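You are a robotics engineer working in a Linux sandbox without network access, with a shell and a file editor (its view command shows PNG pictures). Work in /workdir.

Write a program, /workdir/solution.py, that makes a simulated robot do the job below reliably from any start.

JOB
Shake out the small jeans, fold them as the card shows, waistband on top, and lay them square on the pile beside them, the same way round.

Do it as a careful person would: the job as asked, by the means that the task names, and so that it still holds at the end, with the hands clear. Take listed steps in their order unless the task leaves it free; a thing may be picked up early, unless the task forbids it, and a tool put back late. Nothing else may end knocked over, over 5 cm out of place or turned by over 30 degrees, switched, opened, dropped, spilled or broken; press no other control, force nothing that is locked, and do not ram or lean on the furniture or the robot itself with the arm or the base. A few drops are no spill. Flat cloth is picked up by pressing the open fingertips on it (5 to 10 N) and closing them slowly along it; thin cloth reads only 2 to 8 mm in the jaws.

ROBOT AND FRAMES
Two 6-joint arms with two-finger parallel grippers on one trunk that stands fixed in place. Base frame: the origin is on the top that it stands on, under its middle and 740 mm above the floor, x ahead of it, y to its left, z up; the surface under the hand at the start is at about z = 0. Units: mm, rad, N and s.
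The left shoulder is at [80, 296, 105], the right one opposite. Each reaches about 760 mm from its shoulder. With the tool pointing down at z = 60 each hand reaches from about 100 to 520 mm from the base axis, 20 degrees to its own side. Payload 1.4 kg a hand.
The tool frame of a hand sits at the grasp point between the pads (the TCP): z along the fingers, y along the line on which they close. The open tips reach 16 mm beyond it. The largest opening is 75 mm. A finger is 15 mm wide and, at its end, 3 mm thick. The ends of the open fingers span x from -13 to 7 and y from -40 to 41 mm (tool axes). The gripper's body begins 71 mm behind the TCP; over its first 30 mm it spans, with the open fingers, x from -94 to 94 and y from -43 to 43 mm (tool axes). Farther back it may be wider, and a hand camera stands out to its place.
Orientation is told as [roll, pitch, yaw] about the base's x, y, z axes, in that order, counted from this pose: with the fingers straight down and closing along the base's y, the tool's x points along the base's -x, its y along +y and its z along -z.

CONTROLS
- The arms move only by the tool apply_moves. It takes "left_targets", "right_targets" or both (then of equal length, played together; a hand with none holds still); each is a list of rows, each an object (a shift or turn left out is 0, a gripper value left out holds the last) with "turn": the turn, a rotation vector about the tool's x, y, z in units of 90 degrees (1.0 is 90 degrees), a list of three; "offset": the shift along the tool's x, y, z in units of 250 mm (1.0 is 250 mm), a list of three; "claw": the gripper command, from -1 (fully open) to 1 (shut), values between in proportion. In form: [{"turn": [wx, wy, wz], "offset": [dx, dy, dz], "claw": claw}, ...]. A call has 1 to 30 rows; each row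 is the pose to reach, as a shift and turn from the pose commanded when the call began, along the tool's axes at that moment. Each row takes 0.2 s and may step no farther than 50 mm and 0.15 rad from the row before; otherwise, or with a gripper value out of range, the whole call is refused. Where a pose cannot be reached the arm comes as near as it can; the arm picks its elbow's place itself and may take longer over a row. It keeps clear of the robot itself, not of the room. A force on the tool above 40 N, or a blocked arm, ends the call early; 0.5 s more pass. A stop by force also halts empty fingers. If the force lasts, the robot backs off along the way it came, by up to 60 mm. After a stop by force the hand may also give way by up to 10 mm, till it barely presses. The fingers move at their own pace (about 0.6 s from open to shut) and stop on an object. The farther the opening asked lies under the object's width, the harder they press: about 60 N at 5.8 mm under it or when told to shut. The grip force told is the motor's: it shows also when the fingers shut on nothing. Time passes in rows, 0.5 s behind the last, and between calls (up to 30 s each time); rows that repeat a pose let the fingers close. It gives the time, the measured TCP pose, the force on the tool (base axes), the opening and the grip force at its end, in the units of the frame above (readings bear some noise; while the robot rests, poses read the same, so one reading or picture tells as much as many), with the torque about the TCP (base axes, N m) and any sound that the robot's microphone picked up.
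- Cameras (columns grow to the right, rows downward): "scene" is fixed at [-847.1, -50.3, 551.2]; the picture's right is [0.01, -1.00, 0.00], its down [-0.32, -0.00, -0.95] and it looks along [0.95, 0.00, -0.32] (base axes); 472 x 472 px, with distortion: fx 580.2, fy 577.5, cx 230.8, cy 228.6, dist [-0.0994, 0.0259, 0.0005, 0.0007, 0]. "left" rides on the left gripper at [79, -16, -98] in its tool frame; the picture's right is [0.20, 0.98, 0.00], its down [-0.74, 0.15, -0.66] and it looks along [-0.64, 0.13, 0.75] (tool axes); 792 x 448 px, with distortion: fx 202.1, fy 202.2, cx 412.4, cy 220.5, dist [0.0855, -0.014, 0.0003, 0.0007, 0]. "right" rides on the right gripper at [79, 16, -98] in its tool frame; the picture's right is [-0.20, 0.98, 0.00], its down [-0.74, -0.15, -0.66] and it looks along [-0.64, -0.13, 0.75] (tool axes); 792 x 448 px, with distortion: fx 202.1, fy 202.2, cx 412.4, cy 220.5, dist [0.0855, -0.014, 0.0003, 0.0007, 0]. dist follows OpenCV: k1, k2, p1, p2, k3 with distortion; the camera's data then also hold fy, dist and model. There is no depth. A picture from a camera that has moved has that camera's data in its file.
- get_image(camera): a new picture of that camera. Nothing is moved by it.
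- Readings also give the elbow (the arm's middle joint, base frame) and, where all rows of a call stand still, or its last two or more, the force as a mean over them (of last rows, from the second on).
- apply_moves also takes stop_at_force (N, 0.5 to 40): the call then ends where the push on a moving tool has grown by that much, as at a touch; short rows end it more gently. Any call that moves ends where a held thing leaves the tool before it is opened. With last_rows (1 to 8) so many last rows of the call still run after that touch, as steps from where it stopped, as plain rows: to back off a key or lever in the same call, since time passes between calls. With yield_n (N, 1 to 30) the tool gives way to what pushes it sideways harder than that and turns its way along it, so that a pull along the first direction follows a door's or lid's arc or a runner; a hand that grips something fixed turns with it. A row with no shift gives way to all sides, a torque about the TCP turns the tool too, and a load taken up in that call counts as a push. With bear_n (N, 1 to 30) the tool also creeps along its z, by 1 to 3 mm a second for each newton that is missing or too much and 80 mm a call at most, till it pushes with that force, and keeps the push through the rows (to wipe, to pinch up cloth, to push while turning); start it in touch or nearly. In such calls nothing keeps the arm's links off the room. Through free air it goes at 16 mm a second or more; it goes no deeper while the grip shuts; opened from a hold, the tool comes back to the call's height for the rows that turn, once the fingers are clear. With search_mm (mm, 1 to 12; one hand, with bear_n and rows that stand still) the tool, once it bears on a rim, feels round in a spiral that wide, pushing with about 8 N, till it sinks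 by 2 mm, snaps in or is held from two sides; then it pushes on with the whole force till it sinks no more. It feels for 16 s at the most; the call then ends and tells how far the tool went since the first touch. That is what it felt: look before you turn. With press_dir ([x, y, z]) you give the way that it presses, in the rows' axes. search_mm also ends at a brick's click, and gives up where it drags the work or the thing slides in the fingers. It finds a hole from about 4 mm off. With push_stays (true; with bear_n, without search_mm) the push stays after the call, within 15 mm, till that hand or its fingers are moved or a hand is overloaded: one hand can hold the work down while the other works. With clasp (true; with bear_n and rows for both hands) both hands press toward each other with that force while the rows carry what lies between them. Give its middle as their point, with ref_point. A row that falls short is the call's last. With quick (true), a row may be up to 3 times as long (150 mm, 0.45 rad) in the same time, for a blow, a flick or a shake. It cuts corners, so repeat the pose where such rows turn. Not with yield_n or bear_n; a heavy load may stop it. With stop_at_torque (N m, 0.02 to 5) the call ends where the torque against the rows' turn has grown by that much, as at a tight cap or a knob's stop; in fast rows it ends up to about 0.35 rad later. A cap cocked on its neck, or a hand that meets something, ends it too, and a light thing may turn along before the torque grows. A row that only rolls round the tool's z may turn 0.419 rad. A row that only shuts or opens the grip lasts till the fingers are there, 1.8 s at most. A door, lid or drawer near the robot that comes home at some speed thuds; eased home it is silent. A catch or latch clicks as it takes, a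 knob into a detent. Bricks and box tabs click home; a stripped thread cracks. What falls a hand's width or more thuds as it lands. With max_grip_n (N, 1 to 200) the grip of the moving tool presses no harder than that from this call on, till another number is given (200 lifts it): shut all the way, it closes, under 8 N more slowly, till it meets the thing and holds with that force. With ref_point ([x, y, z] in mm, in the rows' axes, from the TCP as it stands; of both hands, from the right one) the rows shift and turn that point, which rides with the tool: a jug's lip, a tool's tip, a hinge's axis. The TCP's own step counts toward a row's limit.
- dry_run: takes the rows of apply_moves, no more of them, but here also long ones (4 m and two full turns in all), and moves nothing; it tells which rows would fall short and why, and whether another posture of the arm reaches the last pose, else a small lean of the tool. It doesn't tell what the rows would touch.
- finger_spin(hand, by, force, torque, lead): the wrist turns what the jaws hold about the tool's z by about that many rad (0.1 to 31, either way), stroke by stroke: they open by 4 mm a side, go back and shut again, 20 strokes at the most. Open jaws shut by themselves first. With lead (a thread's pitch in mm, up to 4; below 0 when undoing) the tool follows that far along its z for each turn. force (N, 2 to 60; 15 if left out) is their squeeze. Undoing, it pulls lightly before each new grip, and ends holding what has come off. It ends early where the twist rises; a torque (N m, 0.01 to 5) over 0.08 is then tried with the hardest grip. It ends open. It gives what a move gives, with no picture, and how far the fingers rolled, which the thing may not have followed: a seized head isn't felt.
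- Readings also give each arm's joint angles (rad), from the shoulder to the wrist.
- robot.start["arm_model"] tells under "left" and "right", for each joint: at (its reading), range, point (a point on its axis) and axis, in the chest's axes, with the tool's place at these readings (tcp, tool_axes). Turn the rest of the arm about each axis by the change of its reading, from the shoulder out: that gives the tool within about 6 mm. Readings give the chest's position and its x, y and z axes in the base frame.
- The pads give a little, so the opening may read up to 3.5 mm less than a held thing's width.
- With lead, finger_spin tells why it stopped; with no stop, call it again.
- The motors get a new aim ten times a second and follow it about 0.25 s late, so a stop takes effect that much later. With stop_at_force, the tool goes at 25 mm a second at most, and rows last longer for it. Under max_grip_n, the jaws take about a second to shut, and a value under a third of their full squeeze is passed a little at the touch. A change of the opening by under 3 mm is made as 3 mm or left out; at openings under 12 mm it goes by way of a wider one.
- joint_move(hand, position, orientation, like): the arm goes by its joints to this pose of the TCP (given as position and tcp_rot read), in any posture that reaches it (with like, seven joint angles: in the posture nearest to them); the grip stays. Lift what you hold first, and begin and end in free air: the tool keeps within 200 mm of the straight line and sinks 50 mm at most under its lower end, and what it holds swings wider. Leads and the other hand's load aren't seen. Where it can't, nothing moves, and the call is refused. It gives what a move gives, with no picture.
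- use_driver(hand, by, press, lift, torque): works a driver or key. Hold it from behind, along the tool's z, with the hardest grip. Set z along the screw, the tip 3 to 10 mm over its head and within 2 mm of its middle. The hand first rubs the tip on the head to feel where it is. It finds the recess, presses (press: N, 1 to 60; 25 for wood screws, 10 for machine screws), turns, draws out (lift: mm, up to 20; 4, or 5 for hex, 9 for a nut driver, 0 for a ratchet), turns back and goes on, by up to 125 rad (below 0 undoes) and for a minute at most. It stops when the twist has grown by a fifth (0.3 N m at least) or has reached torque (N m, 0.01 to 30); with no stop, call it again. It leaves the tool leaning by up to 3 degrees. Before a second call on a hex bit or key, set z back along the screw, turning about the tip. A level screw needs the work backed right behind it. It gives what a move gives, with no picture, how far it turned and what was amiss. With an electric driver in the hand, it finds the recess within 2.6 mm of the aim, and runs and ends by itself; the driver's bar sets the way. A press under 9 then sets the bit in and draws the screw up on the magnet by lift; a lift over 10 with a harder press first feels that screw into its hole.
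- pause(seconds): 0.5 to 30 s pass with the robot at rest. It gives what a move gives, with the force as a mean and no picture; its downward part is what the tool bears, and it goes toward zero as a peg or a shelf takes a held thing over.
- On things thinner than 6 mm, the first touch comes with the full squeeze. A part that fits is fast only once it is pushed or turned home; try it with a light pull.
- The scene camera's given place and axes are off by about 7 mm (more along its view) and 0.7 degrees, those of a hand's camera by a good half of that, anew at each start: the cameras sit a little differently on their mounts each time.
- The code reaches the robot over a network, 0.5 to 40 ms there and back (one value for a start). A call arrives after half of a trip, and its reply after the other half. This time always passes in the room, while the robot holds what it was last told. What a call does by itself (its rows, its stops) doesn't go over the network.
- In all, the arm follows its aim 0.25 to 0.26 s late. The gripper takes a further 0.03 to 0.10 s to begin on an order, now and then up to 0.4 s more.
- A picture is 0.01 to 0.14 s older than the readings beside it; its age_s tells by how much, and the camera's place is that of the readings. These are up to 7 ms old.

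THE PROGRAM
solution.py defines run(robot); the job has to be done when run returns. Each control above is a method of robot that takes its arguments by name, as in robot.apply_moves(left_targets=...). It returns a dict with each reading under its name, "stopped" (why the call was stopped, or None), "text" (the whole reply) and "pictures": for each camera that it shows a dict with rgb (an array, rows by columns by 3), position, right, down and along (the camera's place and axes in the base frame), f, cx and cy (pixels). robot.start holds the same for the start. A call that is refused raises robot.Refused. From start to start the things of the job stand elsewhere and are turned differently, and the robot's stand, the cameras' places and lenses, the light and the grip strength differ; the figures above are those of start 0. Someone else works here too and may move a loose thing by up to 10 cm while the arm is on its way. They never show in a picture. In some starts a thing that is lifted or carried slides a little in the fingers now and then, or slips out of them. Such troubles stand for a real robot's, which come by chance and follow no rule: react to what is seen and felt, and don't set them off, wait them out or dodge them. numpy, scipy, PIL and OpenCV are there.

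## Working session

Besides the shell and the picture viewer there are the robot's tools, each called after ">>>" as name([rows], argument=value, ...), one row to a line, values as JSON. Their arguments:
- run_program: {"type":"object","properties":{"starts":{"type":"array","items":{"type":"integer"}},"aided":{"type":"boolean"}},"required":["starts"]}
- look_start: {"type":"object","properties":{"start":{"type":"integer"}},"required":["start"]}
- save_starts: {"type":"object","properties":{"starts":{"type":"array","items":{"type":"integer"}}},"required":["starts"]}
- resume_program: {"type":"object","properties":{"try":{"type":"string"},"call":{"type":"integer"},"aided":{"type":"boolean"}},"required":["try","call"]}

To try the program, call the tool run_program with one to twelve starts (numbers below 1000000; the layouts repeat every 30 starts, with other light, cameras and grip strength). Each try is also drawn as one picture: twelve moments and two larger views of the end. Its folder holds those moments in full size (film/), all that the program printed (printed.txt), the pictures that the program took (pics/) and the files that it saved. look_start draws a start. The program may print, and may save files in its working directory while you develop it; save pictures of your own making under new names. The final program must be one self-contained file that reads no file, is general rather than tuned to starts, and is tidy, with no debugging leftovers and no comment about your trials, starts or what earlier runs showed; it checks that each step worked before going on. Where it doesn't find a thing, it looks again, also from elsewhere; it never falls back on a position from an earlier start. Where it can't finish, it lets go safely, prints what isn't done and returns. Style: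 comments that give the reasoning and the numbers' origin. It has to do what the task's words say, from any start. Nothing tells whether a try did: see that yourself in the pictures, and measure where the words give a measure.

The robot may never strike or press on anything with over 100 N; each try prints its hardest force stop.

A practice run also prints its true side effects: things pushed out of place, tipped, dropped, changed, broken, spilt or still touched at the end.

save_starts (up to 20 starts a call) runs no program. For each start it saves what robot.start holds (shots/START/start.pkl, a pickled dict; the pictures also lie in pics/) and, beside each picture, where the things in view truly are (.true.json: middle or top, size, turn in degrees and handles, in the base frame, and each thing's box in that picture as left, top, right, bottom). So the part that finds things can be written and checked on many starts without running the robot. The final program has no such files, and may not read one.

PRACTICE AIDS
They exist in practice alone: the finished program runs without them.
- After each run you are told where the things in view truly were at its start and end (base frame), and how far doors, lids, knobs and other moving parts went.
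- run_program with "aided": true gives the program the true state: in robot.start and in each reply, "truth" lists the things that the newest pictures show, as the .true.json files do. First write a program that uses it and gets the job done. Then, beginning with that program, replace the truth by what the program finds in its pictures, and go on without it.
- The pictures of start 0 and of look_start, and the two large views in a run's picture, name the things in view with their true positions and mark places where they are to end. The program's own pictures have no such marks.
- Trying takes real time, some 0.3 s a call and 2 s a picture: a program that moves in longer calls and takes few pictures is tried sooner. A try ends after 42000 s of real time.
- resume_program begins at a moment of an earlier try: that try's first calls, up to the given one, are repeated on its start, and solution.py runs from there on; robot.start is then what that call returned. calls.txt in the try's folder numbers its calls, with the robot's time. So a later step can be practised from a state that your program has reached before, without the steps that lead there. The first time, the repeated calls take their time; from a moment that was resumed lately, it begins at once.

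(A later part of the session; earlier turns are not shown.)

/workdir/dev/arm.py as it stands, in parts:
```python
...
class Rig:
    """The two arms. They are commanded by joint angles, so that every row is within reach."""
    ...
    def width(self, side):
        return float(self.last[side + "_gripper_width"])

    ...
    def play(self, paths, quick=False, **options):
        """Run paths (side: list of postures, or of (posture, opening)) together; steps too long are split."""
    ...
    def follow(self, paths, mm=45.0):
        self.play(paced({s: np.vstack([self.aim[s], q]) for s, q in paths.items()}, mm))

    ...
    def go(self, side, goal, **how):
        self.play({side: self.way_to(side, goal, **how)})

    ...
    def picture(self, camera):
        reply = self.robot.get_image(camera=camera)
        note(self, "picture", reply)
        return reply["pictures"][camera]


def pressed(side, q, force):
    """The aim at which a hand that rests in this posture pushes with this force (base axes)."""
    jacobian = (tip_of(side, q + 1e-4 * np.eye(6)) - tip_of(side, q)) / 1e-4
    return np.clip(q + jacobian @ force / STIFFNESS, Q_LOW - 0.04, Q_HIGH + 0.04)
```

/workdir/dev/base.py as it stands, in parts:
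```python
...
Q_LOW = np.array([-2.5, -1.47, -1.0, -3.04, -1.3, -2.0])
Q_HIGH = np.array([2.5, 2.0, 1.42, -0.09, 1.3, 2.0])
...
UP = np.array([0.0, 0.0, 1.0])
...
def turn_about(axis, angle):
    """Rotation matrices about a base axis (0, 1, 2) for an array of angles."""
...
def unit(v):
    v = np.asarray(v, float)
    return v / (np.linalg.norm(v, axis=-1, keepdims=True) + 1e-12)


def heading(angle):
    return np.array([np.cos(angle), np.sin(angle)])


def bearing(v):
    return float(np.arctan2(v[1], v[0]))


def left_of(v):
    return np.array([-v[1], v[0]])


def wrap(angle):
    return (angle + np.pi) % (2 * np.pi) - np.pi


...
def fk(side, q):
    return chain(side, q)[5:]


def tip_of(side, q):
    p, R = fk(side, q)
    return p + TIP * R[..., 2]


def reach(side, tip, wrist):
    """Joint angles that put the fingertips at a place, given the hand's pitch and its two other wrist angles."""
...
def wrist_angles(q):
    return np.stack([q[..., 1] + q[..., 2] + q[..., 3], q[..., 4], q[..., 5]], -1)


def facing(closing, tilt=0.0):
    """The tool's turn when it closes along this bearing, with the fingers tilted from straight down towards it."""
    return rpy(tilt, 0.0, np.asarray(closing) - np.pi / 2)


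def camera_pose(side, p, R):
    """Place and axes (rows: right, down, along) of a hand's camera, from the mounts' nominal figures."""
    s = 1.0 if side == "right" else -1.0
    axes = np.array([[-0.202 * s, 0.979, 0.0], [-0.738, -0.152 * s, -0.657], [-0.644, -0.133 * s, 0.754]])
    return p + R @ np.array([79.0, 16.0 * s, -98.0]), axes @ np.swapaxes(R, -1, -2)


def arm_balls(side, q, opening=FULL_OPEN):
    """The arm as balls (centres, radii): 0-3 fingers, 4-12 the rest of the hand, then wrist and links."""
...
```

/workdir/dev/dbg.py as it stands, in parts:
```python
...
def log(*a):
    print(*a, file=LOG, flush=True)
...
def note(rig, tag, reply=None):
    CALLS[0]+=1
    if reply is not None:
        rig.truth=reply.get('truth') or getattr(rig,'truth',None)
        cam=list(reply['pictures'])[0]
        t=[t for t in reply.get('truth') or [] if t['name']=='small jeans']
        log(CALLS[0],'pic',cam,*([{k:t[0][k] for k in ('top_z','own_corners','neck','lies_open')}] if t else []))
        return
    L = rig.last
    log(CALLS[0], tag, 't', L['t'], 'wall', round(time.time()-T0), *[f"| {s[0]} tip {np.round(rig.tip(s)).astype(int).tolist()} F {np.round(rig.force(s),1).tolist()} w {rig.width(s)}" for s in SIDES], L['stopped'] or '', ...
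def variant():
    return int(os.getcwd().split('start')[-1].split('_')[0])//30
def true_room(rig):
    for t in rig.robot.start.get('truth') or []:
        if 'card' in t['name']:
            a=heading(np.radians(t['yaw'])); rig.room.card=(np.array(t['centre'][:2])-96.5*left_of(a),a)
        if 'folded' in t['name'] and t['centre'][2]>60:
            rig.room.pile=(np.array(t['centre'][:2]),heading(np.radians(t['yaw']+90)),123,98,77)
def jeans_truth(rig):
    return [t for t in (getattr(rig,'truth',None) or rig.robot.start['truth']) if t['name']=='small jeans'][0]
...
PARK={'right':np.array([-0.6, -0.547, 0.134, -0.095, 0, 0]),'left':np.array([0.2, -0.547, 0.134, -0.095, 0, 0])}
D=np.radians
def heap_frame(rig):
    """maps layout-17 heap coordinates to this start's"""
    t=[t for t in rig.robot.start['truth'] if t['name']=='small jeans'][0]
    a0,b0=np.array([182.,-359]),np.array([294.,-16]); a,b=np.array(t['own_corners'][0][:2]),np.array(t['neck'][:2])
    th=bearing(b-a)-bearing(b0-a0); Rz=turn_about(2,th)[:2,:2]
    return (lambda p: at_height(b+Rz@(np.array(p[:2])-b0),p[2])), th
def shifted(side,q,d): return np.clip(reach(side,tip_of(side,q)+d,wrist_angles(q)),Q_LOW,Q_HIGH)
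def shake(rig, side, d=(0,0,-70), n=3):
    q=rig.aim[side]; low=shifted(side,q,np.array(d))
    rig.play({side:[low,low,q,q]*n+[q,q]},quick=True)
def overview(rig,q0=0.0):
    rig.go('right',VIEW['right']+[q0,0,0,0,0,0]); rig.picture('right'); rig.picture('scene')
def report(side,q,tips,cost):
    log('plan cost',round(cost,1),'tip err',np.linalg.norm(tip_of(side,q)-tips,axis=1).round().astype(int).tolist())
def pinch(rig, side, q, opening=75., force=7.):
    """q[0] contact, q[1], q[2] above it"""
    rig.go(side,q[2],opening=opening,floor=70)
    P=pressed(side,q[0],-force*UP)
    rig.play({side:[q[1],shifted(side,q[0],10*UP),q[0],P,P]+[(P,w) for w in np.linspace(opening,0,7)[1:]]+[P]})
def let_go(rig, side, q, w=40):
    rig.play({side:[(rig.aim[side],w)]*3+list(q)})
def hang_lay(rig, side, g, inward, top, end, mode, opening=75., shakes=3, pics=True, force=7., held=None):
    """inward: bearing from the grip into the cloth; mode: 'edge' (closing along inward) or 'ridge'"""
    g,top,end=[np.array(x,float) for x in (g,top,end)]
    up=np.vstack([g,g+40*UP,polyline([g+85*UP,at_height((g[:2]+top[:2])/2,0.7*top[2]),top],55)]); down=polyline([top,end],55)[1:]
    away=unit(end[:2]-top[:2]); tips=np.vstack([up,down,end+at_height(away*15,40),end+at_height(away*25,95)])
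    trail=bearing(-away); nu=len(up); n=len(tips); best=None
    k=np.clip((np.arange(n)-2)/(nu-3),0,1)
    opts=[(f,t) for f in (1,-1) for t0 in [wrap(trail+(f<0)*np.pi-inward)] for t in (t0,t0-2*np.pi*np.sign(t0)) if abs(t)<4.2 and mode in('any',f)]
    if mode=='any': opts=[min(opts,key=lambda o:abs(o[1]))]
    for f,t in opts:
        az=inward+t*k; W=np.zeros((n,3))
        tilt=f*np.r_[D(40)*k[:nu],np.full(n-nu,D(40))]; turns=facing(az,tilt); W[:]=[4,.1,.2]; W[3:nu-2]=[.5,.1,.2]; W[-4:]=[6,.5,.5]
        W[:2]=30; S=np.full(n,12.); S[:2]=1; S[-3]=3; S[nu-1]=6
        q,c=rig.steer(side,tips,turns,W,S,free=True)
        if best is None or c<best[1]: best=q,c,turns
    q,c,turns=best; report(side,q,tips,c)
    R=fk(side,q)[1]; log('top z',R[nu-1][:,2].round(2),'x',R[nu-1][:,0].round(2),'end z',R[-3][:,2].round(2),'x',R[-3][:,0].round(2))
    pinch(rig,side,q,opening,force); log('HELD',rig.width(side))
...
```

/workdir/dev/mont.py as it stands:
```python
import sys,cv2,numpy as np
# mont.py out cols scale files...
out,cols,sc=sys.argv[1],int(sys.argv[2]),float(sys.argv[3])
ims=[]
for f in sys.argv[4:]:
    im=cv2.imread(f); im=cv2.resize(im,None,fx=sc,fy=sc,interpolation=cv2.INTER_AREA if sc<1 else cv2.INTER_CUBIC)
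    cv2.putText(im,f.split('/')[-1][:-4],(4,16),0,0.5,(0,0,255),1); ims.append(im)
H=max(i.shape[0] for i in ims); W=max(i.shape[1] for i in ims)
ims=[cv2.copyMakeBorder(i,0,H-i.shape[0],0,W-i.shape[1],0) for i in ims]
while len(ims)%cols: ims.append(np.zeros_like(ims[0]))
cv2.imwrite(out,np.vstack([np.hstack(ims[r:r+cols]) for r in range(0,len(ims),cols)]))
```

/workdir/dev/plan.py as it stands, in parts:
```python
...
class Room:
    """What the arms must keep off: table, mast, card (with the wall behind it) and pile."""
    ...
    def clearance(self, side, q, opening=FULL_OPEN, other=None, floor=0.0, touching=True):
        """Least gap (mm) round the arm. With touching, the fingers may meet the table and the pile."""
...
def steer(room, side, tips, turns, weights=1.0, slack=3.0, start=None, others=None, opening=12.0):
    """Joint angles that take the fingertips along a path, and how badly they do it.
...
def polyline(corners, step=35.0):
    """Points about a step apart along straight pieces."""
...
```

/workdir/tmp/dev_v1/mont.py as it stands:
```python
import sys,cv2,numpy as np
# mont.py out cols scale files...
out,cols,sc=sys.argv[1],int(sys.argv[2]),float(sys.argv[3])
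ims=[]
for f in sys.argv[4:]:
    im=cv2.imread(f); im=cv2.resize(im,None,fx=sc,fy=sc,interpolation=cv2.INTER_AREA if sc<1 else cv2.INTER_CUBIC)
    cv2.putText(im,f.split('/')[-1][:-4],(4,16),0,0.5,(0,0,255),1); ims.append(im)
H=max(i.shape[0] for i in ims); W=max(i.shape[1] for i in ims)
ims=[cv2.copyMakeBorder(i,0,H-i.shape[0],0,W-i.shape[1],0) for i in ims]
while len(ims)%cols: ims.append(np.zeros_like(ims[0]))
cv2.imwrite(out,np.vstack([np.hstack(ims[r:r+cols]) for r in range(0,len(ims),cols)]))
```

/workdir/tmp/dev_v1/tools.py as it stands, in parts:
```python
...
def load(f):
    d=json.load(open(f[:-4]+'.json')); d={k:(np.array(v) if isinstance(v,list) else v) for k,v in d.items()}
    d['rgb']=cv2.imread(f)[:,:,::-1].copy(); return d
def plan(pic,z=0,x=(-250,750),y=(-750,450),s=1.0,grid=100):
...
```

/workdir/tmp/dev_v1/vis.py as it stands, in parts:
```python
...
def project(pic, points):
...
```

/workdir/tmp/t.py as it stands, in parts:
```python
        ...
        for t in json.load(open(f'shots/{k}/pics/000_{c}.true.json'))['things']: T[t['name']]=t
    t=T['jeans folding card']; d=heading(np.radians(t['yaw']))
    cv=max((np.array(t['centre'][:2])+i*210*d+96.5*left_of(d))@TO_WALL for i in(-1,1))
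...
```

View /workdir/tmp/a.png

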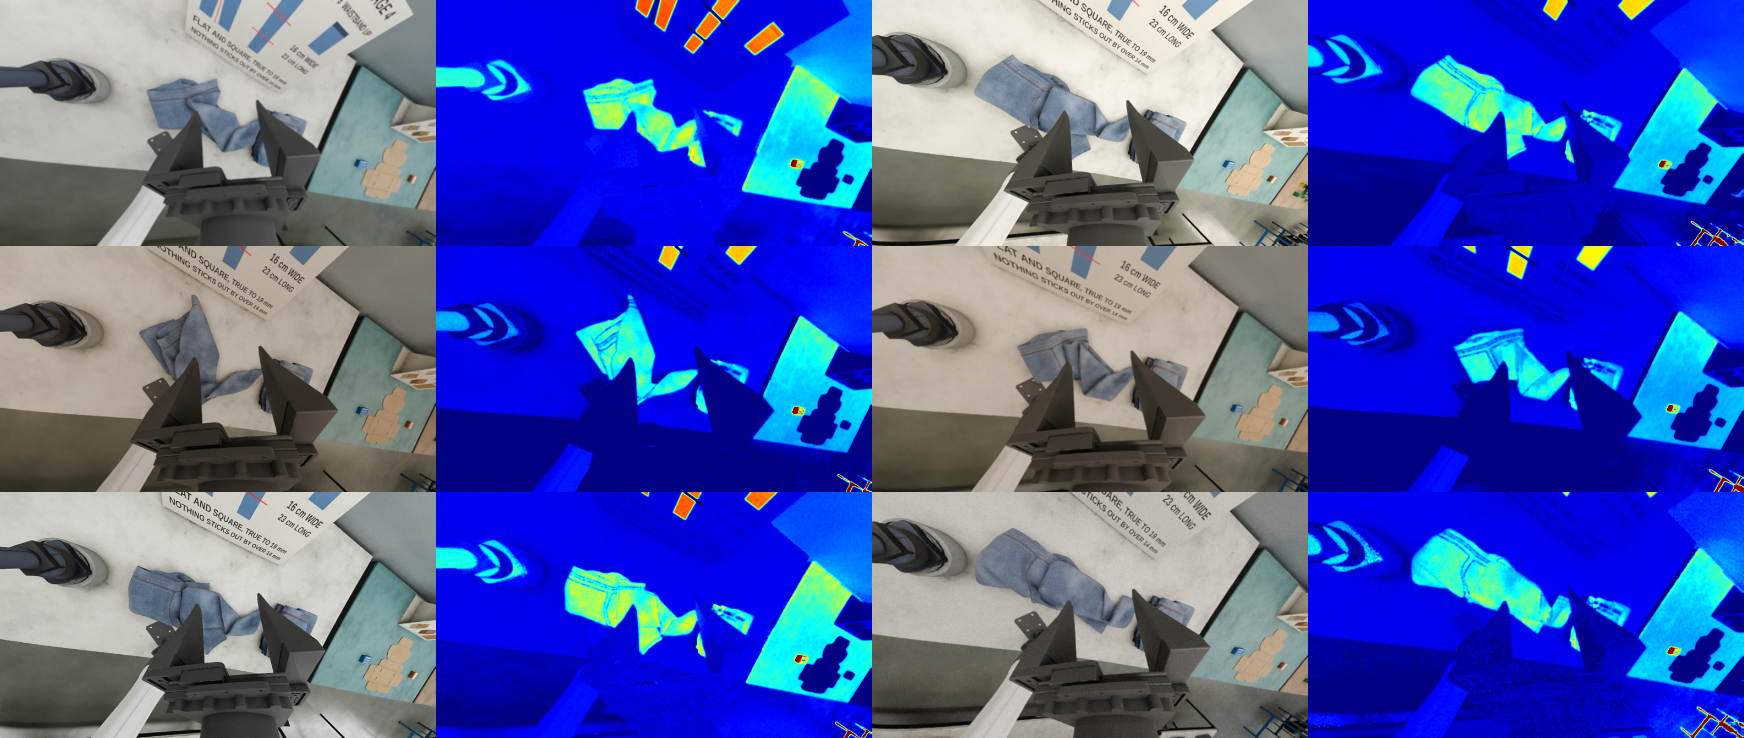

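```bash
cd /workdir; python3 dev/mont.py tmp/a.png 2 1 runs/010_start31/pics/$(ls runs/010_start31/pics | grep right.png | sed -n 2p) runs/005_start17/pics/012_right.png
```

```text
(no output)
```

View /workdir/tmp/a.png

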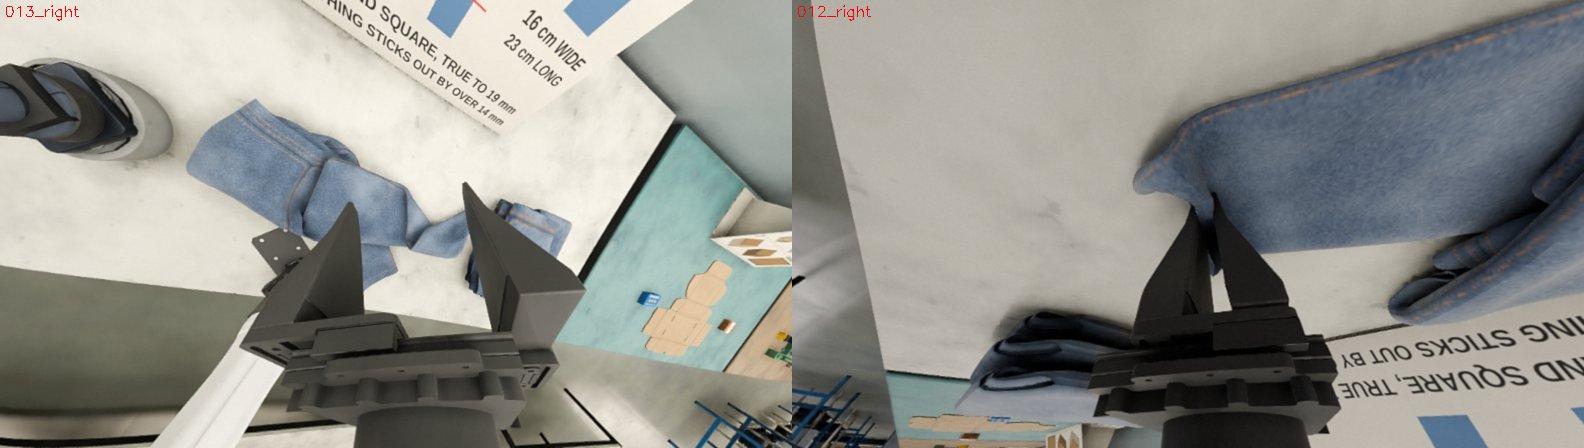

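```bash
cd /workdir; cat > tmp/v.py <<'E'
exec(open('/workdir/dev/tools.py').read()); exec(open('/workdir/dev/plan.py').read())
p0=load('/workdir/runs/005_start17/pics/012_right.png')
M=np.zeros((448,792),np.uint8)
cv2.fillPoly(M,[np.array([(396,198),(426,184),(502,282),(520,335),(556,332),(556,448),(292,448),(292,365),(336,332),(340,295)])],1)
room=Room(); room.card=(np.array([175,90.])+210*heading(-np.pi/4),heading(-np.pi/4)); room.pile=(np.array([459,-445.]),heading(np.pi/4),123,98,77)
def uv2(u,v): return np.stack([(u+v)/2**.5,(v-u)/2**.5,0*u],-1)
def score(q,P,detail=False):
    gap=room.clearance('right',q,14,None,100,touching=False)
    c,A=camera_pose('right',*fk('right',q)); pic=dict(p0,position=c,right=A[0],down=A[1],along=A[2])
    uv=project(pic,P); ok=(uv[:,0]>8)&(uv[:,0]<784)&(uv[:,1]>8)&(uv[:,1]<440)
    i=np.clip(uv,0,[791,447]).astype(int); ok&=M[i[:,1],i[:,0]]==0
    B,r=arm_balls('right',q); B,r=B[15:],r[15:]
    d=unit(P-c); t=(B-c)@d.T; ok&=~((np.linalg.norm((B-c)[:,None]-t[...,None]*d,axis=-1)<r[:,None])&(t>0)).any(0)
    J=np.stack([project(pic,P+e)-uv for e in np.eye(3)[:2]],-1); res=np.linalg.svd(J,compute_uv=False)[:,1]
    st=-d[:,2]
    if detail: return ok.mean(),np.percentile(res[ok],[5,50]),np.degrees(np.arccos(st.min())),c,gap
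    return (ok*np.minimum(res,1.2)**.4*st).mean()-(gap<22)*(22-gap)*.05
from scipy.optimize import differential_evolution as de
for name,(u0,u1,v0,v1) in dict(lane=(-60,600,-120,200),mid=(130,520,-120,170),right=(330,600,-150,150),pile=(540,860,-150,170)).items():
    U,V=np.meshgrid(np.linspace(u0,u1,12),np.linspace(v0,v1,8)); P=uv2(U.ravel(),V.ravel()); P=P[np.linalg.norm(P,axis=1)>70]
    if name=='pile': P[:,2]=77
    for seed in (0,1):
        r=de(lambda q:-score(q,P),list(zip(np.r_[-1.6,Q_LOW[1:]],np.r_[1.6,Q_HIGH[1:]])),maxiter=45,popsize=12,seed=seed,polish=False,tol=0)
        print(name,r.x,round(-r.fun,3),score(r.x,P,True))
E
time python3 tmp/v.py
```

```text
lane [-0.79 -0.65  0.47 -0.11 -0.54  1.71] 0.646 (np.float64(0.9438202247191011), array([0.54, 0.62]), np.float64(55.10839505801303), array([ 258.75, -304.31,  358.2 ]), np.float64(37.74679354514842))
lane [-0.67 -0.58  0.51 -0.09 -0.52  1.55] 0.648 (np.float64(0.9325842696629213), array([0.57, 0.66]), np.float64(55.5248093464254), array([ 257.64, -277.21,  334.8 ]), np.float64(51.97912061877879))
mid [-0.42 -0.47  0.   -0.09 -0.2   1.77] 0.756 (np.float64(0.9791666666666666), array([0.46, 0.61]), np.float64(34.82859551188759), array([ 284.59, -259.01,  425.85]), np.float64(56.354506505725624))
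mid [-0.44 -0.35 -0.04 -0.22 -0.44  1.58] 0.771 (np.float64(1.0), array([0.44, 0.6 ]), np.float64(34.03422771850678), array([ 296.1 , -255.5 ,  443.55]), np.float64(101.06013931768697))
right [-0.65 -0.23  0.29 -0.75 -0.6   1.42] 0.854 (np.float64(1.0), array([0.54, 0.75]), np.float64(30.853388782461778), array([ 340.43, -337.03,  356.84]), np.float64(122.21005938345093))
right [-0.74 -0.26  0.43 -0.84 -0.69  1.43] 0.849 (np.float64(0.9895833333333334), array([0.56, 0.79]), np.float64(33.87475898210539), array([ 326.1 , -354.16,  338.53]), np.float64(115.52619929845514))
pile [-0.83  0.46 -0.75 -0.59 -0.85  1.5 ] 0.766 (np.float64(0.96875), array([0.41, 0.66]), np.float64(39.42756419519358), array([ 414.31, -491.39,  458.93]), np.float64(101.04702600650347))
pile [-0.67  0.48 -0.82 -0.52 -0.63  1.45] 0.784 (np.float64(0.96875), array([0.43, 0.68]), np.float64(37.56921916641671), array([ 456.93, -436.52,  442.68]), np.float64(117.72875502455815))
real	0m17.879s
user	0m17.979s
sys	0m0.032s
```

```bash
cd /workdir; cat > tmp/v.py <<'E'
exec(open('/workdir/dev/tools.py').read()); exec(open('/workdir/dev/plan.py').read())
S=0.36; X=(-80,660); Y=(-700,200)
def px(p): return np.stack([(Y[1]-p[...,1])*S,(X[1]-p[...,0])*S],-1).round().astype(np.int32)
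# outline of the heap in layout 0
out=np.array([(241,-387),(333,-350),(268,-152),(368,-120),(368,-102),(280,-45),(262,8),(160,32),(58,-20),(108,-80),(153,-175)],float)
ims=[]
for s in range(30):
    T={}
    for c in('scene','left','right'):
        for t in json.load(open(f'/workdir/shots/{s}/pics/000_{c}.true.json'))['things']: T[t['name'],t['centre'][2]>60]=t
    j=T['small jeans',False]; a,b=np.array(j['own_corners'][0][:2]),np.array(j['neck'][:2]); a0,b0=np.array([241.,-387]),np.array([279.,-27])
    th=bearing(b-a)-bearing(b0-a0); R=turn_about(2,th)[:2,:2]; H=lambda p: b+(np.array(p)-b0)@R.T
    im=np.full((int((X[1]-X[0])*S),int((Y[1]-Y[0])*S),3),235,np.uint8)
    cv2.fillPoly(im,[px(H(out))],(170,110,70))
    c=T['jeans folding card',True]; al=heading(np.radians(c['yaw'])); f=np.array(c['centre'][:2])-96.5*left_of(al)
    cv2.polylines(im,[px(np.array([f-210*al,f+210*al,f+210*al+193*left_of(al),f-210*al+193*left_of(al)]))],True,(0,0,0))
    p=T['folded small jeans',True]; al=heading(np.radians(p['yaw'])); m=np.array(p['centre'][:2])
    cv2.fillPoly(im,[px(np.array([m+93*i*al+120*k*left_of(al) for i,k in((1,1),(1,-1),(-1,-1),(-1,1))]))],(90,50,20))
    cv2.circle(im,tuple(px(np.zeros(2)).tolist()),int(52*S),(80,80,80),-1); cv2.circle(im,tuple(px(np.array([60,-300.])).tolist()),int(45*S),(80,80,80),-1)
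    cv2.circle(im,tuple(px(np.array([60,-300.])).tolist()),int(460*S),(0,160,0),1)
    cv2.line(im,tuple(px(np.array([-100,-211.])).tolist()),tuple(px(np.array([500,-811.])).tolist()),(0,0,255),1)
    cv2.putText(im,f'{s} th{np.degrees(th):.0f}',(3,14),0,.5,(0,0,255)); ims.append(cv2.copyMakeBorder(im,1,1,1,1,0))
cv2.imwrite('/workdir/tmp/a.png',np.vstack([np.hstack(ims[i:i+5]) for i in range(0,30,5)]))
E
python3 tmp/v.py
```

```text
(no output)
```

View /workdir/tmp/a.png

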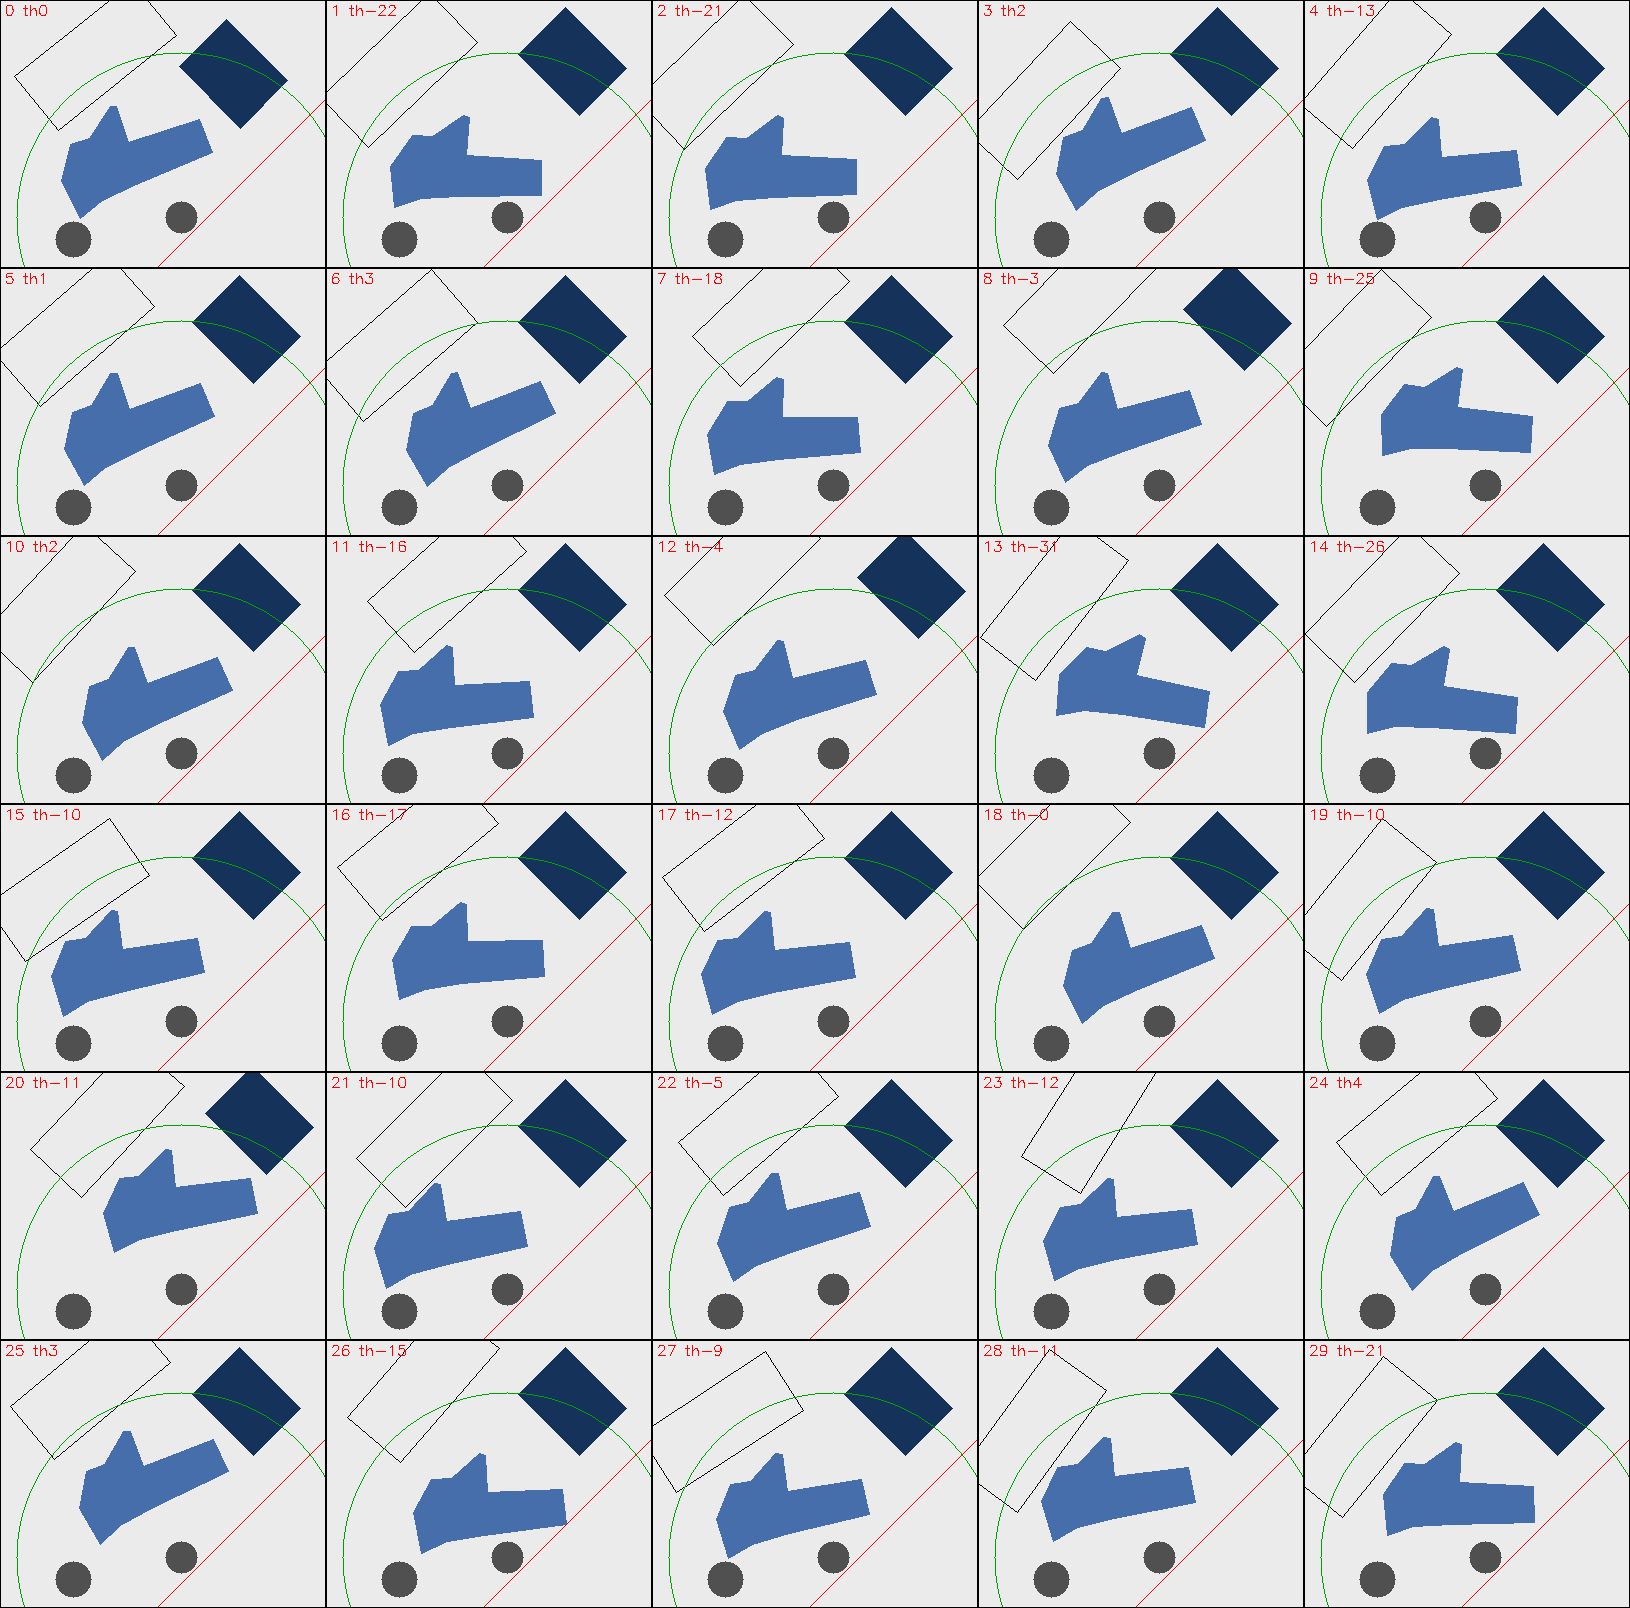

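```bash
cd /workdir/dev; cat > see.py <<'E'

# What the hand hides of the right camera's picture with the jaws nearly shut (pixels).
HAND_OUTLINE = np.array([(390, 196), (430, 180), (508, 280), (526, 330), (562, 328), (562, 448), (284, 448), (284, 360),
                         (330, 328), (334, 293)])


class Chart:
    """The work area seen from above, at 2 mm a cell: rows run along x, columns along y."""
    CELL, LOW, HIGH = 2.0, np.array([-60.0, -760.0]), np.array([760.0, 300.0])
    POINTS = np.stack(np.meshgrid(np.arange(LOW[0], HIGH[0], CELL), np.arange(LOW[1], HIGH[1], CELL), indexing="ij"), -1)

    def __init__(self, pic, z=6.0):
        rgb = cv2.GaussianBlur(pic["rgb"].astype(np.float32), (0, 0), 0.6)
        free = np.ones(rgb.shape[:2], np.uint8)
        cv2.fillPoly(free, [HAND_OUTLINE], 0)
        uv = project(pic, np.dstack([self.POINTS, np.full(self.POINTS.shape[:2], z)])).astype(np.float32)
        self.rgb = cv2.remap(rgb, uv, None, cv2.INTER_LINEAR)
        self.seen = cv2.remap(free, uv, None, cv2.INTER_NEAREST) > 0
        blue = np.log((self.rgb[..., 2] + 8) / (self.rgb[..., 0] + 8))
        light = self.rgb.sum(-1)
        self.blue = blue - np.median(blue[self.seen & (light > np.percentile(light[self.seen], 70))])
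        self.denim = self.seen & (ndimage.gaussian_filter(self.blue, 0.7) > 0.14)

    def at(self, layer, points):
        cells = (np.asarray(points) - self.LOW) / self.CELL
        return ndimage.map_coordinates(layer.astype(np.float32), np.moveaxis(cells, -1, 0), order=1)


HEM = 104.0


def find_hem(chart, near, out, within=60.0, turn=0.7):
    """Middle of a leg's end, the way it points, and how well it fits."""
    sign = np.where(chart.seen, np.where(chart.denim, 1.0, -1.0), 0.0)
    side = np.arange(-54, 6, 6.0)
    across = np.arange(-HEM / 2 + 4, HEM / 2 - 3, 6.0)
    rim = np.r_[np.c_[0 * across, across], np.c_[side[:-1], HEM / 2 - side[:-1] * 0.02], np.c_[side[:-1], -HEM / 2 + side[:-1] * 0.02]]
    normal = np.r_[np.tile([1, 0], (len(across), 1)), np.tile([0, 1], (len(side) - 1, 1)), np.tile([0, -1], (len(side) - 1, 1))]
    probes = np.concatenate([rim + d * normal for d in (-9, -3, 3, 9)])
    want = np.repeat([1, 1, -1, -1], len(rim))
    centre, angle = np.asarray(near, float), out
    for step, reach_mm, reach_rad in ((5.0, within, turn), (1.0, 5.0, 0.1)):
        grid = np.arange(-reach_mm, reach_mm + 0.1, step)
        places = centre + np.stack(np.meshgrid(grid, grid), -1).reshape(-1, 2)
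        angles = angle + np.arange(-reach_rad, reach_rad + 0.01, step / 50)
        fit = np.array([(chart.at(sign, places[:, None] + probes @ turn_about(2, a)[:2, :2].T) * want).mean(-1) for a in angles])
        i, j = np.unravel_index(fit.argmax(), fit.shape)
        centre, angle = places[j], angles[i]
    return centre, angle, fit.max()
E
python3 - <<'E'
s=open('dbg.py').read()
s=s[:s.index("VIEW={")]+'''D=np.radians
VIEWS=dict(mid=[-0.44,-0.35,-0.04,-0.22,-0.44,1.58],right=[-0.65,-0.23,0.29,-0.75,-0.6,1.42],lane=[-0.79,-0.65,0.47,-0.11,-0.54,1.71],pile=[-0.67,0.48,-0.82,-0.52,-0.63,1.45])
PARK_LEFT=np.array([-0.3,-0.25,-0.6,-1.75,0,0])
def look(rig,name):
    rig.go('right',VIEWS[name],opening=14.); return rig.picture('right')
def heap_frame(rig):
    """maps layout-0 heap coordinates to this start's"""
    t=[t for t in rig.robot.start['truth'] if t['name']=='small jeans'][0]
    a0,b0=np.array([241.,-387]),np.array([279.,-27]); a,b=np.array(t['own_corners'][0][:2]),np.array(t['neck'][:2])
    th=bearing(b-a)-bearing(b0-a0); Rz=turn_about(2,th)[:2,:2]
    return (lambda p: b+Rz@(np.array(p[:2])-b0)), th
def shifted(side,q,d): return np.clip(reach(side,tip_of(side,q)+d,wrist_angles(q)),Q_LOW,Q_HIGH)
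def shake(rig, side, d=(0,0,-70), n=3):
    q=rig.aim[side]; low=shifted(side,q,np.array(d))
    rig.play({side:[low,low,q,q]*n+[q,q]},quick=True)
def report(side,q,tips,cost):
    log('plan cost',round(cost,1),'tip err',np.linalg.norm(tip_of(side,q)-tips,axis=1).round().astype(int).tolist())
def pinch(rig, side, q, opening=75., force=7.):
    """q[0] contact, q[1], q[2] above it"""
    rig.go(side,q[2],opening=opening,floor=70)
    P=pressed(side,q[0],-force*UP)
    rig.play({side:[q[1],shifted(side,q[0],10*UP),q[0],P,P]+[(P,w) for w in np.linspace(opening,0,7)[1:]]+[P]})
    log('HELD',rig.width(side))
def let_go(rig, side, q, w=40):
    rig.play({side:[(rig.aim[side],w)]*3+list(q)})
def route(rig, side, knots, step=45.):
    """knots: rows of x,y,z,closing az,tilt,wx,wy,wz,slack; returns joint path and index of each knot"""
    knots=np.array(knots,float); pts=polyline(knots,step); idx=[int(np.abs(pts-k).sum(1).argmin()) for k in knots]
    q,c=rig.steer(side,pts[:,:3],facing(pts[:,3],pts[:,4]),pts[:,5:8],pts[:,8],free=True); report(side,q,pts[:,:3],c)
    R=fk(side,q)[1]; log(' z axes',[R[i][:,2].round(2).tolist() for i in idx]); log(' x az',[int(np.degrees(bearing(R[i][:,0]))) for i in idx])
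    return q,idx
def K(xy,z,az,tilt=0.,w=(4,.3,.3),slack=5.):
    return [xy[0],xy[1],z,az,D(tilt),*np.broadcast_to(w,3),slack]
def start_knots(g,z,az,tilt=0.):
    return [K(g,z,az,tilt,30,1),K(g,z+40,az,tilt,20,1),K(g,z+85,az,tilt,(4,1,1),4)]
def near(a,b): return b+wrap(a-b)
def waist_truth(rig):
    t=jeans_truth(rig); return [np.array(c[:2]) for c in t['own_corners'][2:]+[t['neck']]]
'''
open('dbg.py','w').write(s)
E
cat > e9.py <<'E'

side='right'
def swing(rig,H,th,h,over):
    root,g=H([135,-115]),H([317,-105]); a0=th+D(12); a1=th+D(-30); d=heading(a1); e=root+d*195
    q,i=route(rig,side,start_knots(g,6,a0+np.pi/2)+[K(g,h,a0+np.pi/2),K(e+d*over,h,a1+np.pi/2),K(e+d*over,100,a1+np.pi/2),K(e,18,a1+np.pi/2,0,10,2),K(e,60,a1+np.pi/2),K(e,110,a1+np.pi/2)])
    pinch(rig,side,q); rig.follow({side:q[:i[-3]+1]},40); let_go(rig,side,q[i[-3]+1:],60)
    return e+d*105,a1
def move_hem(rig,a,aa,b,ab):
    ab=near(ab,aa); da,db=heading(aa),heading(ab); g,e=a-10*da,b-10*db
    q,i=route(rig,side,start_knots(g,3,aa+np.pi)[:2]+[K(g-20*da,85,aa+np.pi,10),K(e-35*db,85,ab+np.pi,30,(10,1,1)),K(e-8*db,45,ab+np.pi,35,(20,2,2),2),K(e,14,ab+np.pi,35,(30,3,3),1),K(e+25*db,45,ab+np.pi,35),K(e+35*db,100,ab+np.pi,35)])
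    pinch(rig,side,q,50.); rig.follow({side:q[:i[-3]+1]},35); let_go(rig,side,q[i[-3]+1:],30)
def hang_fold(rig,a,aa,W,al):
    al=near(al,aa); d=heading(al); g=a-10*heading(aa); c=al+np.pi; P=lambda s:W+s*d; loose=(.6,.1,.2); firm=(8,.1,.2)
    q,i=route(rig,side,start_knots(g,4,aa+np.pi)+[K((g+W)/2,430,c,40,loose,15),K(P(-20),655,c,70,firm,6),K(P(50),610,c,70,firm,6),K(P(510),150,c,30,firm,4),
        K(P(470),135,c,0,firm,3),K(P(340),30,c,-35,(20,2,2),2),K(P(315),65,c,-35),K(P(305),120,c,-35)],55)
    pinch(rig,side,q,55.); rig.follow({side:q[:i[4]+1]}); rig.picture('scene'); shake(rig,side); rig.picture('scene'); rig.picture('left')
    rig.follow({side:q[i[4]:i[-3]+1]},35); let_go(rig,side,q[i[-3]+1:],35)
def fold_waist(rig,al):
    t=jeans_truth(rig); c1,c2,neck=waist_truth(rig); hem=np.mean(t['own_corners'][:2],0)[:2]; d=heading(al); m=((c1+c2)/2+neck)/2
    sh=(hem-m)@d; sf=(sh+622)/2; log('hem at',sh,'fold at',sf)
    g=m+10*d; e=m+(sf-12)*d; P=lambda k:g+(e-g)*k
    q,i=route(rig,side,start_knots(g,4,al)[:2]+[K(P(.1),90,al,10),K(P(.3),170,al,10),K(P(.55),205,al,-15),K(P(.8),140,al,-40),K(e,45,al,-40,(20,2,2),2),K(e+25*d,80,al,-40),K(e+35*d,130,al,-40)])
    pinch(rig,side,q,55.); rig.follow({side:q[:i[-3]+1]},35); let_go(rig,side,q[i[-3]+1:],35)
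    return m+sf*d
def carry(rig,edge,al,tilt):
    d=heading(al); g=edge-14*d; m,v=rig.room.pile[:2]; c0=al+np.pi; c1=near(bearing(-v),c0+1.8); firm=(10,.1,.2)
    q,i=route(rig,side,start_knots(g,4+37*np.sin(D(tilt)),c0,tilt)+[K(g-90*d,290,c0,20),K(m-v*110,350,c1,20,firm),K(m-v*80,300,c1,20,firm),K(m+v*110,115,c1,20,(20,1,1),3),K(m+v*135,150,c1,10),K(m+v*135,200,c1,10)])
    pinch(rig,side,q,75.,9); rig.follow({side:q[:i[3]+1]}); rig.picture('scene'); rig.picture('left'); rig.follow({side:q[i[3]:i[-3]+1]},35); rig.picture('right'); let_go(rig,side,q[i[-3]+1:],50)
def run(robot):
    rig = Rig(robot); true_room(rig); V=variant()%12
    rig.go('left', PARK_LEFT)
    H,th=heap_frame(rig)
    b,ab=swing(rig,H,th,[130,210][V%2],[40,75][V//2%2]); pic=look(rig,'right'); ch=Chart(pic)
    if V>=8:
        look(rig,'mid'); c1,c2,neck=waist_truth(rig); w=unit(neck-c1); n=left_of(w); g=(neck-w*15 if V%2 else (c1+neck)/2)+n*10; az=bearing(n)
        T,E=np.array([335,-395.]),np.array([140,60.]); c=near(bearing(T-E),az); f=-1 if V>=10 else 1; c=near(c+(f<0)*np.pi,az); firm=(6,.1,.2)
        q,i=route(rig,side,start_knots(g,4,az)+[K((g+T)/2,430,(az+c)/2,0,(.5,.1,.2),15),K(T,655,c,f*60,firm,6),K(E,130,c,f*40,firm),K(E,190,c,f*40)],55)
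        pinch(rig,side,q,50.); rig.follow({side:q[:i[4]+1]}); shake(rig,side); rig.picture('scene'); rig.follow({side:q[i[4]:i[5]+1]},40); let_go(rig,side,q[i[5]+1:])
        look(rig,'mid'); return
    b,ab,fb=find_hem(ch,b,ab); a,aa,fa=find_hem(ch,H([288,-368]),th+D(-68),30,.2); log('hem a',a,aa,fa,'hem b',b,ab,fb)
    if V>=4: a,aa,b,ab=b,ab,a,aa
    move_hem(rig,b,ab,a,aa); ch=Chart(look(rig,'right')); a,aa,fa=find_hem(ch,a,aa,30,.3); log('both',a,aa,fa)
    al=D(-64); hang_fold(rig,a,aa,np.array([140,50.]),al); look(rig,'mid')
    edge=fold_waist(rig,al); look(rig,'mid')
    carry(rig,edge,al,[0,15][V%2]); look(rig,'pile')
E
./mk.sh base.py plan.py arm.py vis.py see.py dbg.py e9.py; cd ..; for s in 8 132 252 342; do python3 dev/fake.py $s 2>&1 | tail -3; cut -c1-250 tmp/fake_start$s/log.txt | grep -v "^[0-9]* pic" | grep -v "move.*[0-9] $" ; done
```

```text
plan cost 0.9 tip err [0, 0, 0, 0, 0, 0, 0, 0, 0, 0, 0, 0]
 z axes [[-0.01, -0.0, -1.0], [-0.0, 0.0, -1.0], [0.02, 0.05, -1.0], [0.06, 0.12, -0.99], [0.07, 0.03, -1.0], [0.05, 0.02, -1.0], [-0.04, 0.0, -1.0], [0.01, 0.03, -1.0], [0.09, 0.06, -0.99]]
 x az [-171, -171, -171, -173, 148, 146, 147, 146, 146]
HELD 8.0
hem a [ 275.93680892 -387.9702805 ] -1.3227155592789364 0.48238210529088976 hem b [ 326.33149145 -330.09766687] -0.07949044352109119 0.3408015367175852
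plan cost 2.3 tip err [0, 0, 0, 0, 0, 0, 0, 0]
 z axes [[-0.01, 0.0, -1.0], [-0.01, 0.0, -1.0], [-0.09, 0.08, -0.99], [-0.12, 0.44, -0.89], [-0.13, 0.51, -0.85], [-0.14, 0.54, -0.83], [-0.1, 0.45, -0.89], [-0.02, 0.35, -0.94]]
 x az [-94, -95, -106, -160, -165, -165, -166, -166]
HELD 8.0
both [ 275.93680892 -387.9702805 ] -1.3227155592789364 0.48238210529088976
plan cost 59.9 tip err [0, 0, 0, 0, 0, 0, 1, 12, 17, 2, 1, 1, 0, 0, 0, 1, 1, 1, 0, 0, 0, 1, 1, 1, 1, 0, 0, 0, 0, 0, 0, 0, 0, 0, 0, 0]
 z axes [[-0.02, 0.01, -1.0], [-0.02, 0.01, -1.0], [-0.01, -0.0, -1.0], [0.53, 0.81, -0.24], [-0.36, 0.89, 0.27], [-0.31, 0.95, 0.05], [0.14, -0.33, -0.93], [0.17, -0.3, -0.94], [0.21, -0.42, -0.89], [0.23, -0.39, -0.89], [0.27, -0.37, -0.89]]
 x az [-166, -166, -166, 152, -159, -162, -158, -154, -150, -154, -151]
HELD 8.0
hem at 174.47012483055542 fold at 398.2350624152777
plan cost 5.7 tip err [0, 0, 0, 0, 0, 0, 0, 0, 0, 0, 0, 0, 0, 0, 0]
 z axes [[-0.01, -0.01, -1.0], [-0.0, 0.0, -1.0], [0.03, -0.03, -1.0], [0.14, -0.03, -0.99], [0.26, -0.06, -0.96], [0.07, 0.07, -0.99], [-0.03, 0.2, -0.98], [0.06, 0.08, -1.0], [0.15, -0.01, -0.99]]
 x az [-153, -153, -153, -152, -152, -154, -154, -153, -152]
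HELD 8.0
plan cost 44.4 tip err [0, 0, 0, 0, 0, 0, 0, 1, 0, 0, 0, 0, 0, 0, 0, 0, 0, 0, 0, 0, 0, 0, 0]
 z axes [[0.14, -0.16, -0.98], [0.05, 0.07, -1.0], [0.06, 0.1, -0.99], [0.43, -0.08, -0.9], [0.93, 0.32, -0.18], [0.88, 0.42, -0.22], [0.66, 0.43, -0.61], [0.7, 0.43, -0.57], [0.76, 0.42, -0.5]]
 x az [42, 38, 37, 52, 110, 116, 127, 126, 123]
HELD 8.0
plan cost 0.9 tip err [0, 0, 0, 0, 0, 0, 0, 0, 0, 0, 0, 0]
 z axes [[-0.01, -0.0, -1.0], [-0.0, 0.0, -1.0], [0.02, 0.05, -1.0], [0.06, 0.12, -0.99], [0.07, 0.02, -1.0], [0.05, 0.02, -1.0], [-0.04, 0.0, -1.0], [0.01, 0.03, -1.0], [0.1, 0.06, -0.99]]
 x az [-172, -172, -172, -174, 147, 145, 145, 145, 145]
HELD 8.0
hem a [ 275.27755493 -400.70861426] -1.2622527408506683 0.48228770643472674 hem b [ 323.54328498 -347.05022388] -0.19902762509282307 0.3178497868989195
plan cost 2.3 tip err [0, 0, 0, 0, 0, 0, 0, 0]
 z axes [[-0.01, 0.0, -1.0], [-0.01, 0.01, -1.0], [-0.07, 0.12, -0.99], [-0.3, 0.05, -0.95], [-0.42, 0.08, -0.91], [-0.49, 0.1, -0.87], [-0.35, 0.07, -0.93], [-0.18, 0.04, -0.98]]
 x az [-162, -161, -151, -106, -101, -101, -101, -101]
HELD 8.0
both [ 313.54328498 -338.05022388] 0.16097237490717706 0.6853623809076712
plan cost 53.0 tip err [0, 0, 0, 0, 0, 1, 1, 1, 1, 2, 2, 1, 2, 2, 2, 2, 2, 0, 0, 0, 1, 1, 1, 2, 1, 0, 0, 1, 0, 0, 0, 0, 0, 0, 0, 0]
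 z axes [[-0.01, 0.0, -1.0], [-0.01, -0.01, -1.0], [0.0, -0.04, -1.0], [0.47, 0.82, -0.34], [-0.34, 0.91, 0.24], [-0.31, 0.95, 0.05], [0.15, -0.38, -0.91], [0.17, -0.35, -0.92], [0.18, -0.41, -0.89], [0.2, -0.38, -0.9], [0.26, -0.34, -0.9]]
 x az [-80, -81, -84, 164, -159, -161, -156, -154, -153, -153, -151]
HELD 8.0
hem at 172.38234894512706 fold at 397.19117447256355
plan cost 6.3 tip err [0, 0, 0, 0, 0, 0, 0, 0, 0, 0, 0, 0, 0, 0, 0]
 z axes [[-0.01, -0.01, -1.0], [-0.0, 0.0, -1.0], [0.03, -0.04, -1.0], [0.16, -0.04, -0.99], [0.3, -0.08, -0.95], [0.09, 0.05, -1.0], [-0.0, 0.17, -0.99], [0.1, 0.04, -0.99], [0.17, -0.05, -0.98]]
 x az [-153, -153, -153, -152, -152, -153, -154, -153, -152]
HELD 8.0
plan cost 45.2 tip err [0, 0, 0, 0, 0, 0, 0, 1, 0, 0, 0, 0, 0, 0, 0, 0, 0, 0, 0, 0, 0, 0, 0]
 z axes [[0.19, -0.18, -0.96], [0.07, 0.06, -1.0], [0.09, 0.09, -0.99], [0.43, -0.09, -0.9], [0.93, 0.32, -0.19], [0.88, 0.42, -0.22], [0.66, 0.43, -0.62], [0.7, 0.43, -0.57], [0.76, 0.42, -0.5]]
 x az [41, 38, 40, 51, 110, 115, 127, 126, 124]
HELD 8.0
plan cost 0.9 tip err [0, 0, 0, 0, 0, 0, 0, 0, 0, 0, 0, 0]
 z axes [[-0.01, -0.0, -1.0], [-0.0, 0.0, -1.0], [0.02, 0.05, -1.0], [0.06, 0.12, -0.99], [0.07, 0.02, -1.0], [0.05, 0.02, -1.0], [-0.04, 0.0, -1.0], [0.01, 0.03, -1.0], [0.1, 0.06, -0.99]]
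 x az [-172, -172, -172, -174, 147, 145, 145, 145, 145]
HELD 8.0
plan cost 48.2 tip err [0, 0, 0, 0, 0, 0, 0, 0, 1, 2, 1, 1, 0, 1, 1, 1, 1, 1, 0, 0, 0, 3, 1, 1, 0, 0, 0, 1, 0]
 z axes [[-0.02, -0.01, -1.0], [-0.02, -0.01, -1.0], [-0.03, -0.01, -1.0], [0.99, 0.1, 0.11], [0.35, -0.68, 0.64], [-0.42, 0.9, -0.07], [-0.42, 0.91, -0.02]]
 x az [-80, -80, -79, -79, 22, 24, 24]
HELD 8.0
plan cost 2.0 tip err [0, 0, 0, 0, 0, 0, 0, 0, 0, 0, 0, 0, 0, 0, 0]
 z axes [[-0.01, -0.0, -1.0], [-0.0, 0.0, -1.0], [0.0, 0.04, -1.0], [0.13, 0.3, -0.95], [0.26, 0.14, -0.96], [0.07, 0.04, -1.0], [-0.05, 0.0, -1.0], [0.0, 0.03, -1.0], [0.09, 0.06, -0.99]]
 x az [-172, -172, -172, -176, 144, 144, 146, 145, 145]
HELD 8.0
plan cost 40.9 tip err [0, 0, 0, 0, 0, 0, 0, 0, 0, 1, 1, 0, 0, 1, 2, 1, 0, 0, 0, 0, 0, 3, 1, 1, 0, 0, 0, 1, 0]
 z axes [[-0.04, 0.01, -1.0], [-0.04, 0.01, -1.0], [-0.03, 0.03, -1.0], [0.91, -0.2, -0.35], [0.48, -0.84, 0.24], [-0.42, 0.9, -0.07], [-0.42, 0.91, -0.02]]
 x az [103, 103, 103, 81, 29, 24, 24]
HELD 8.0
```

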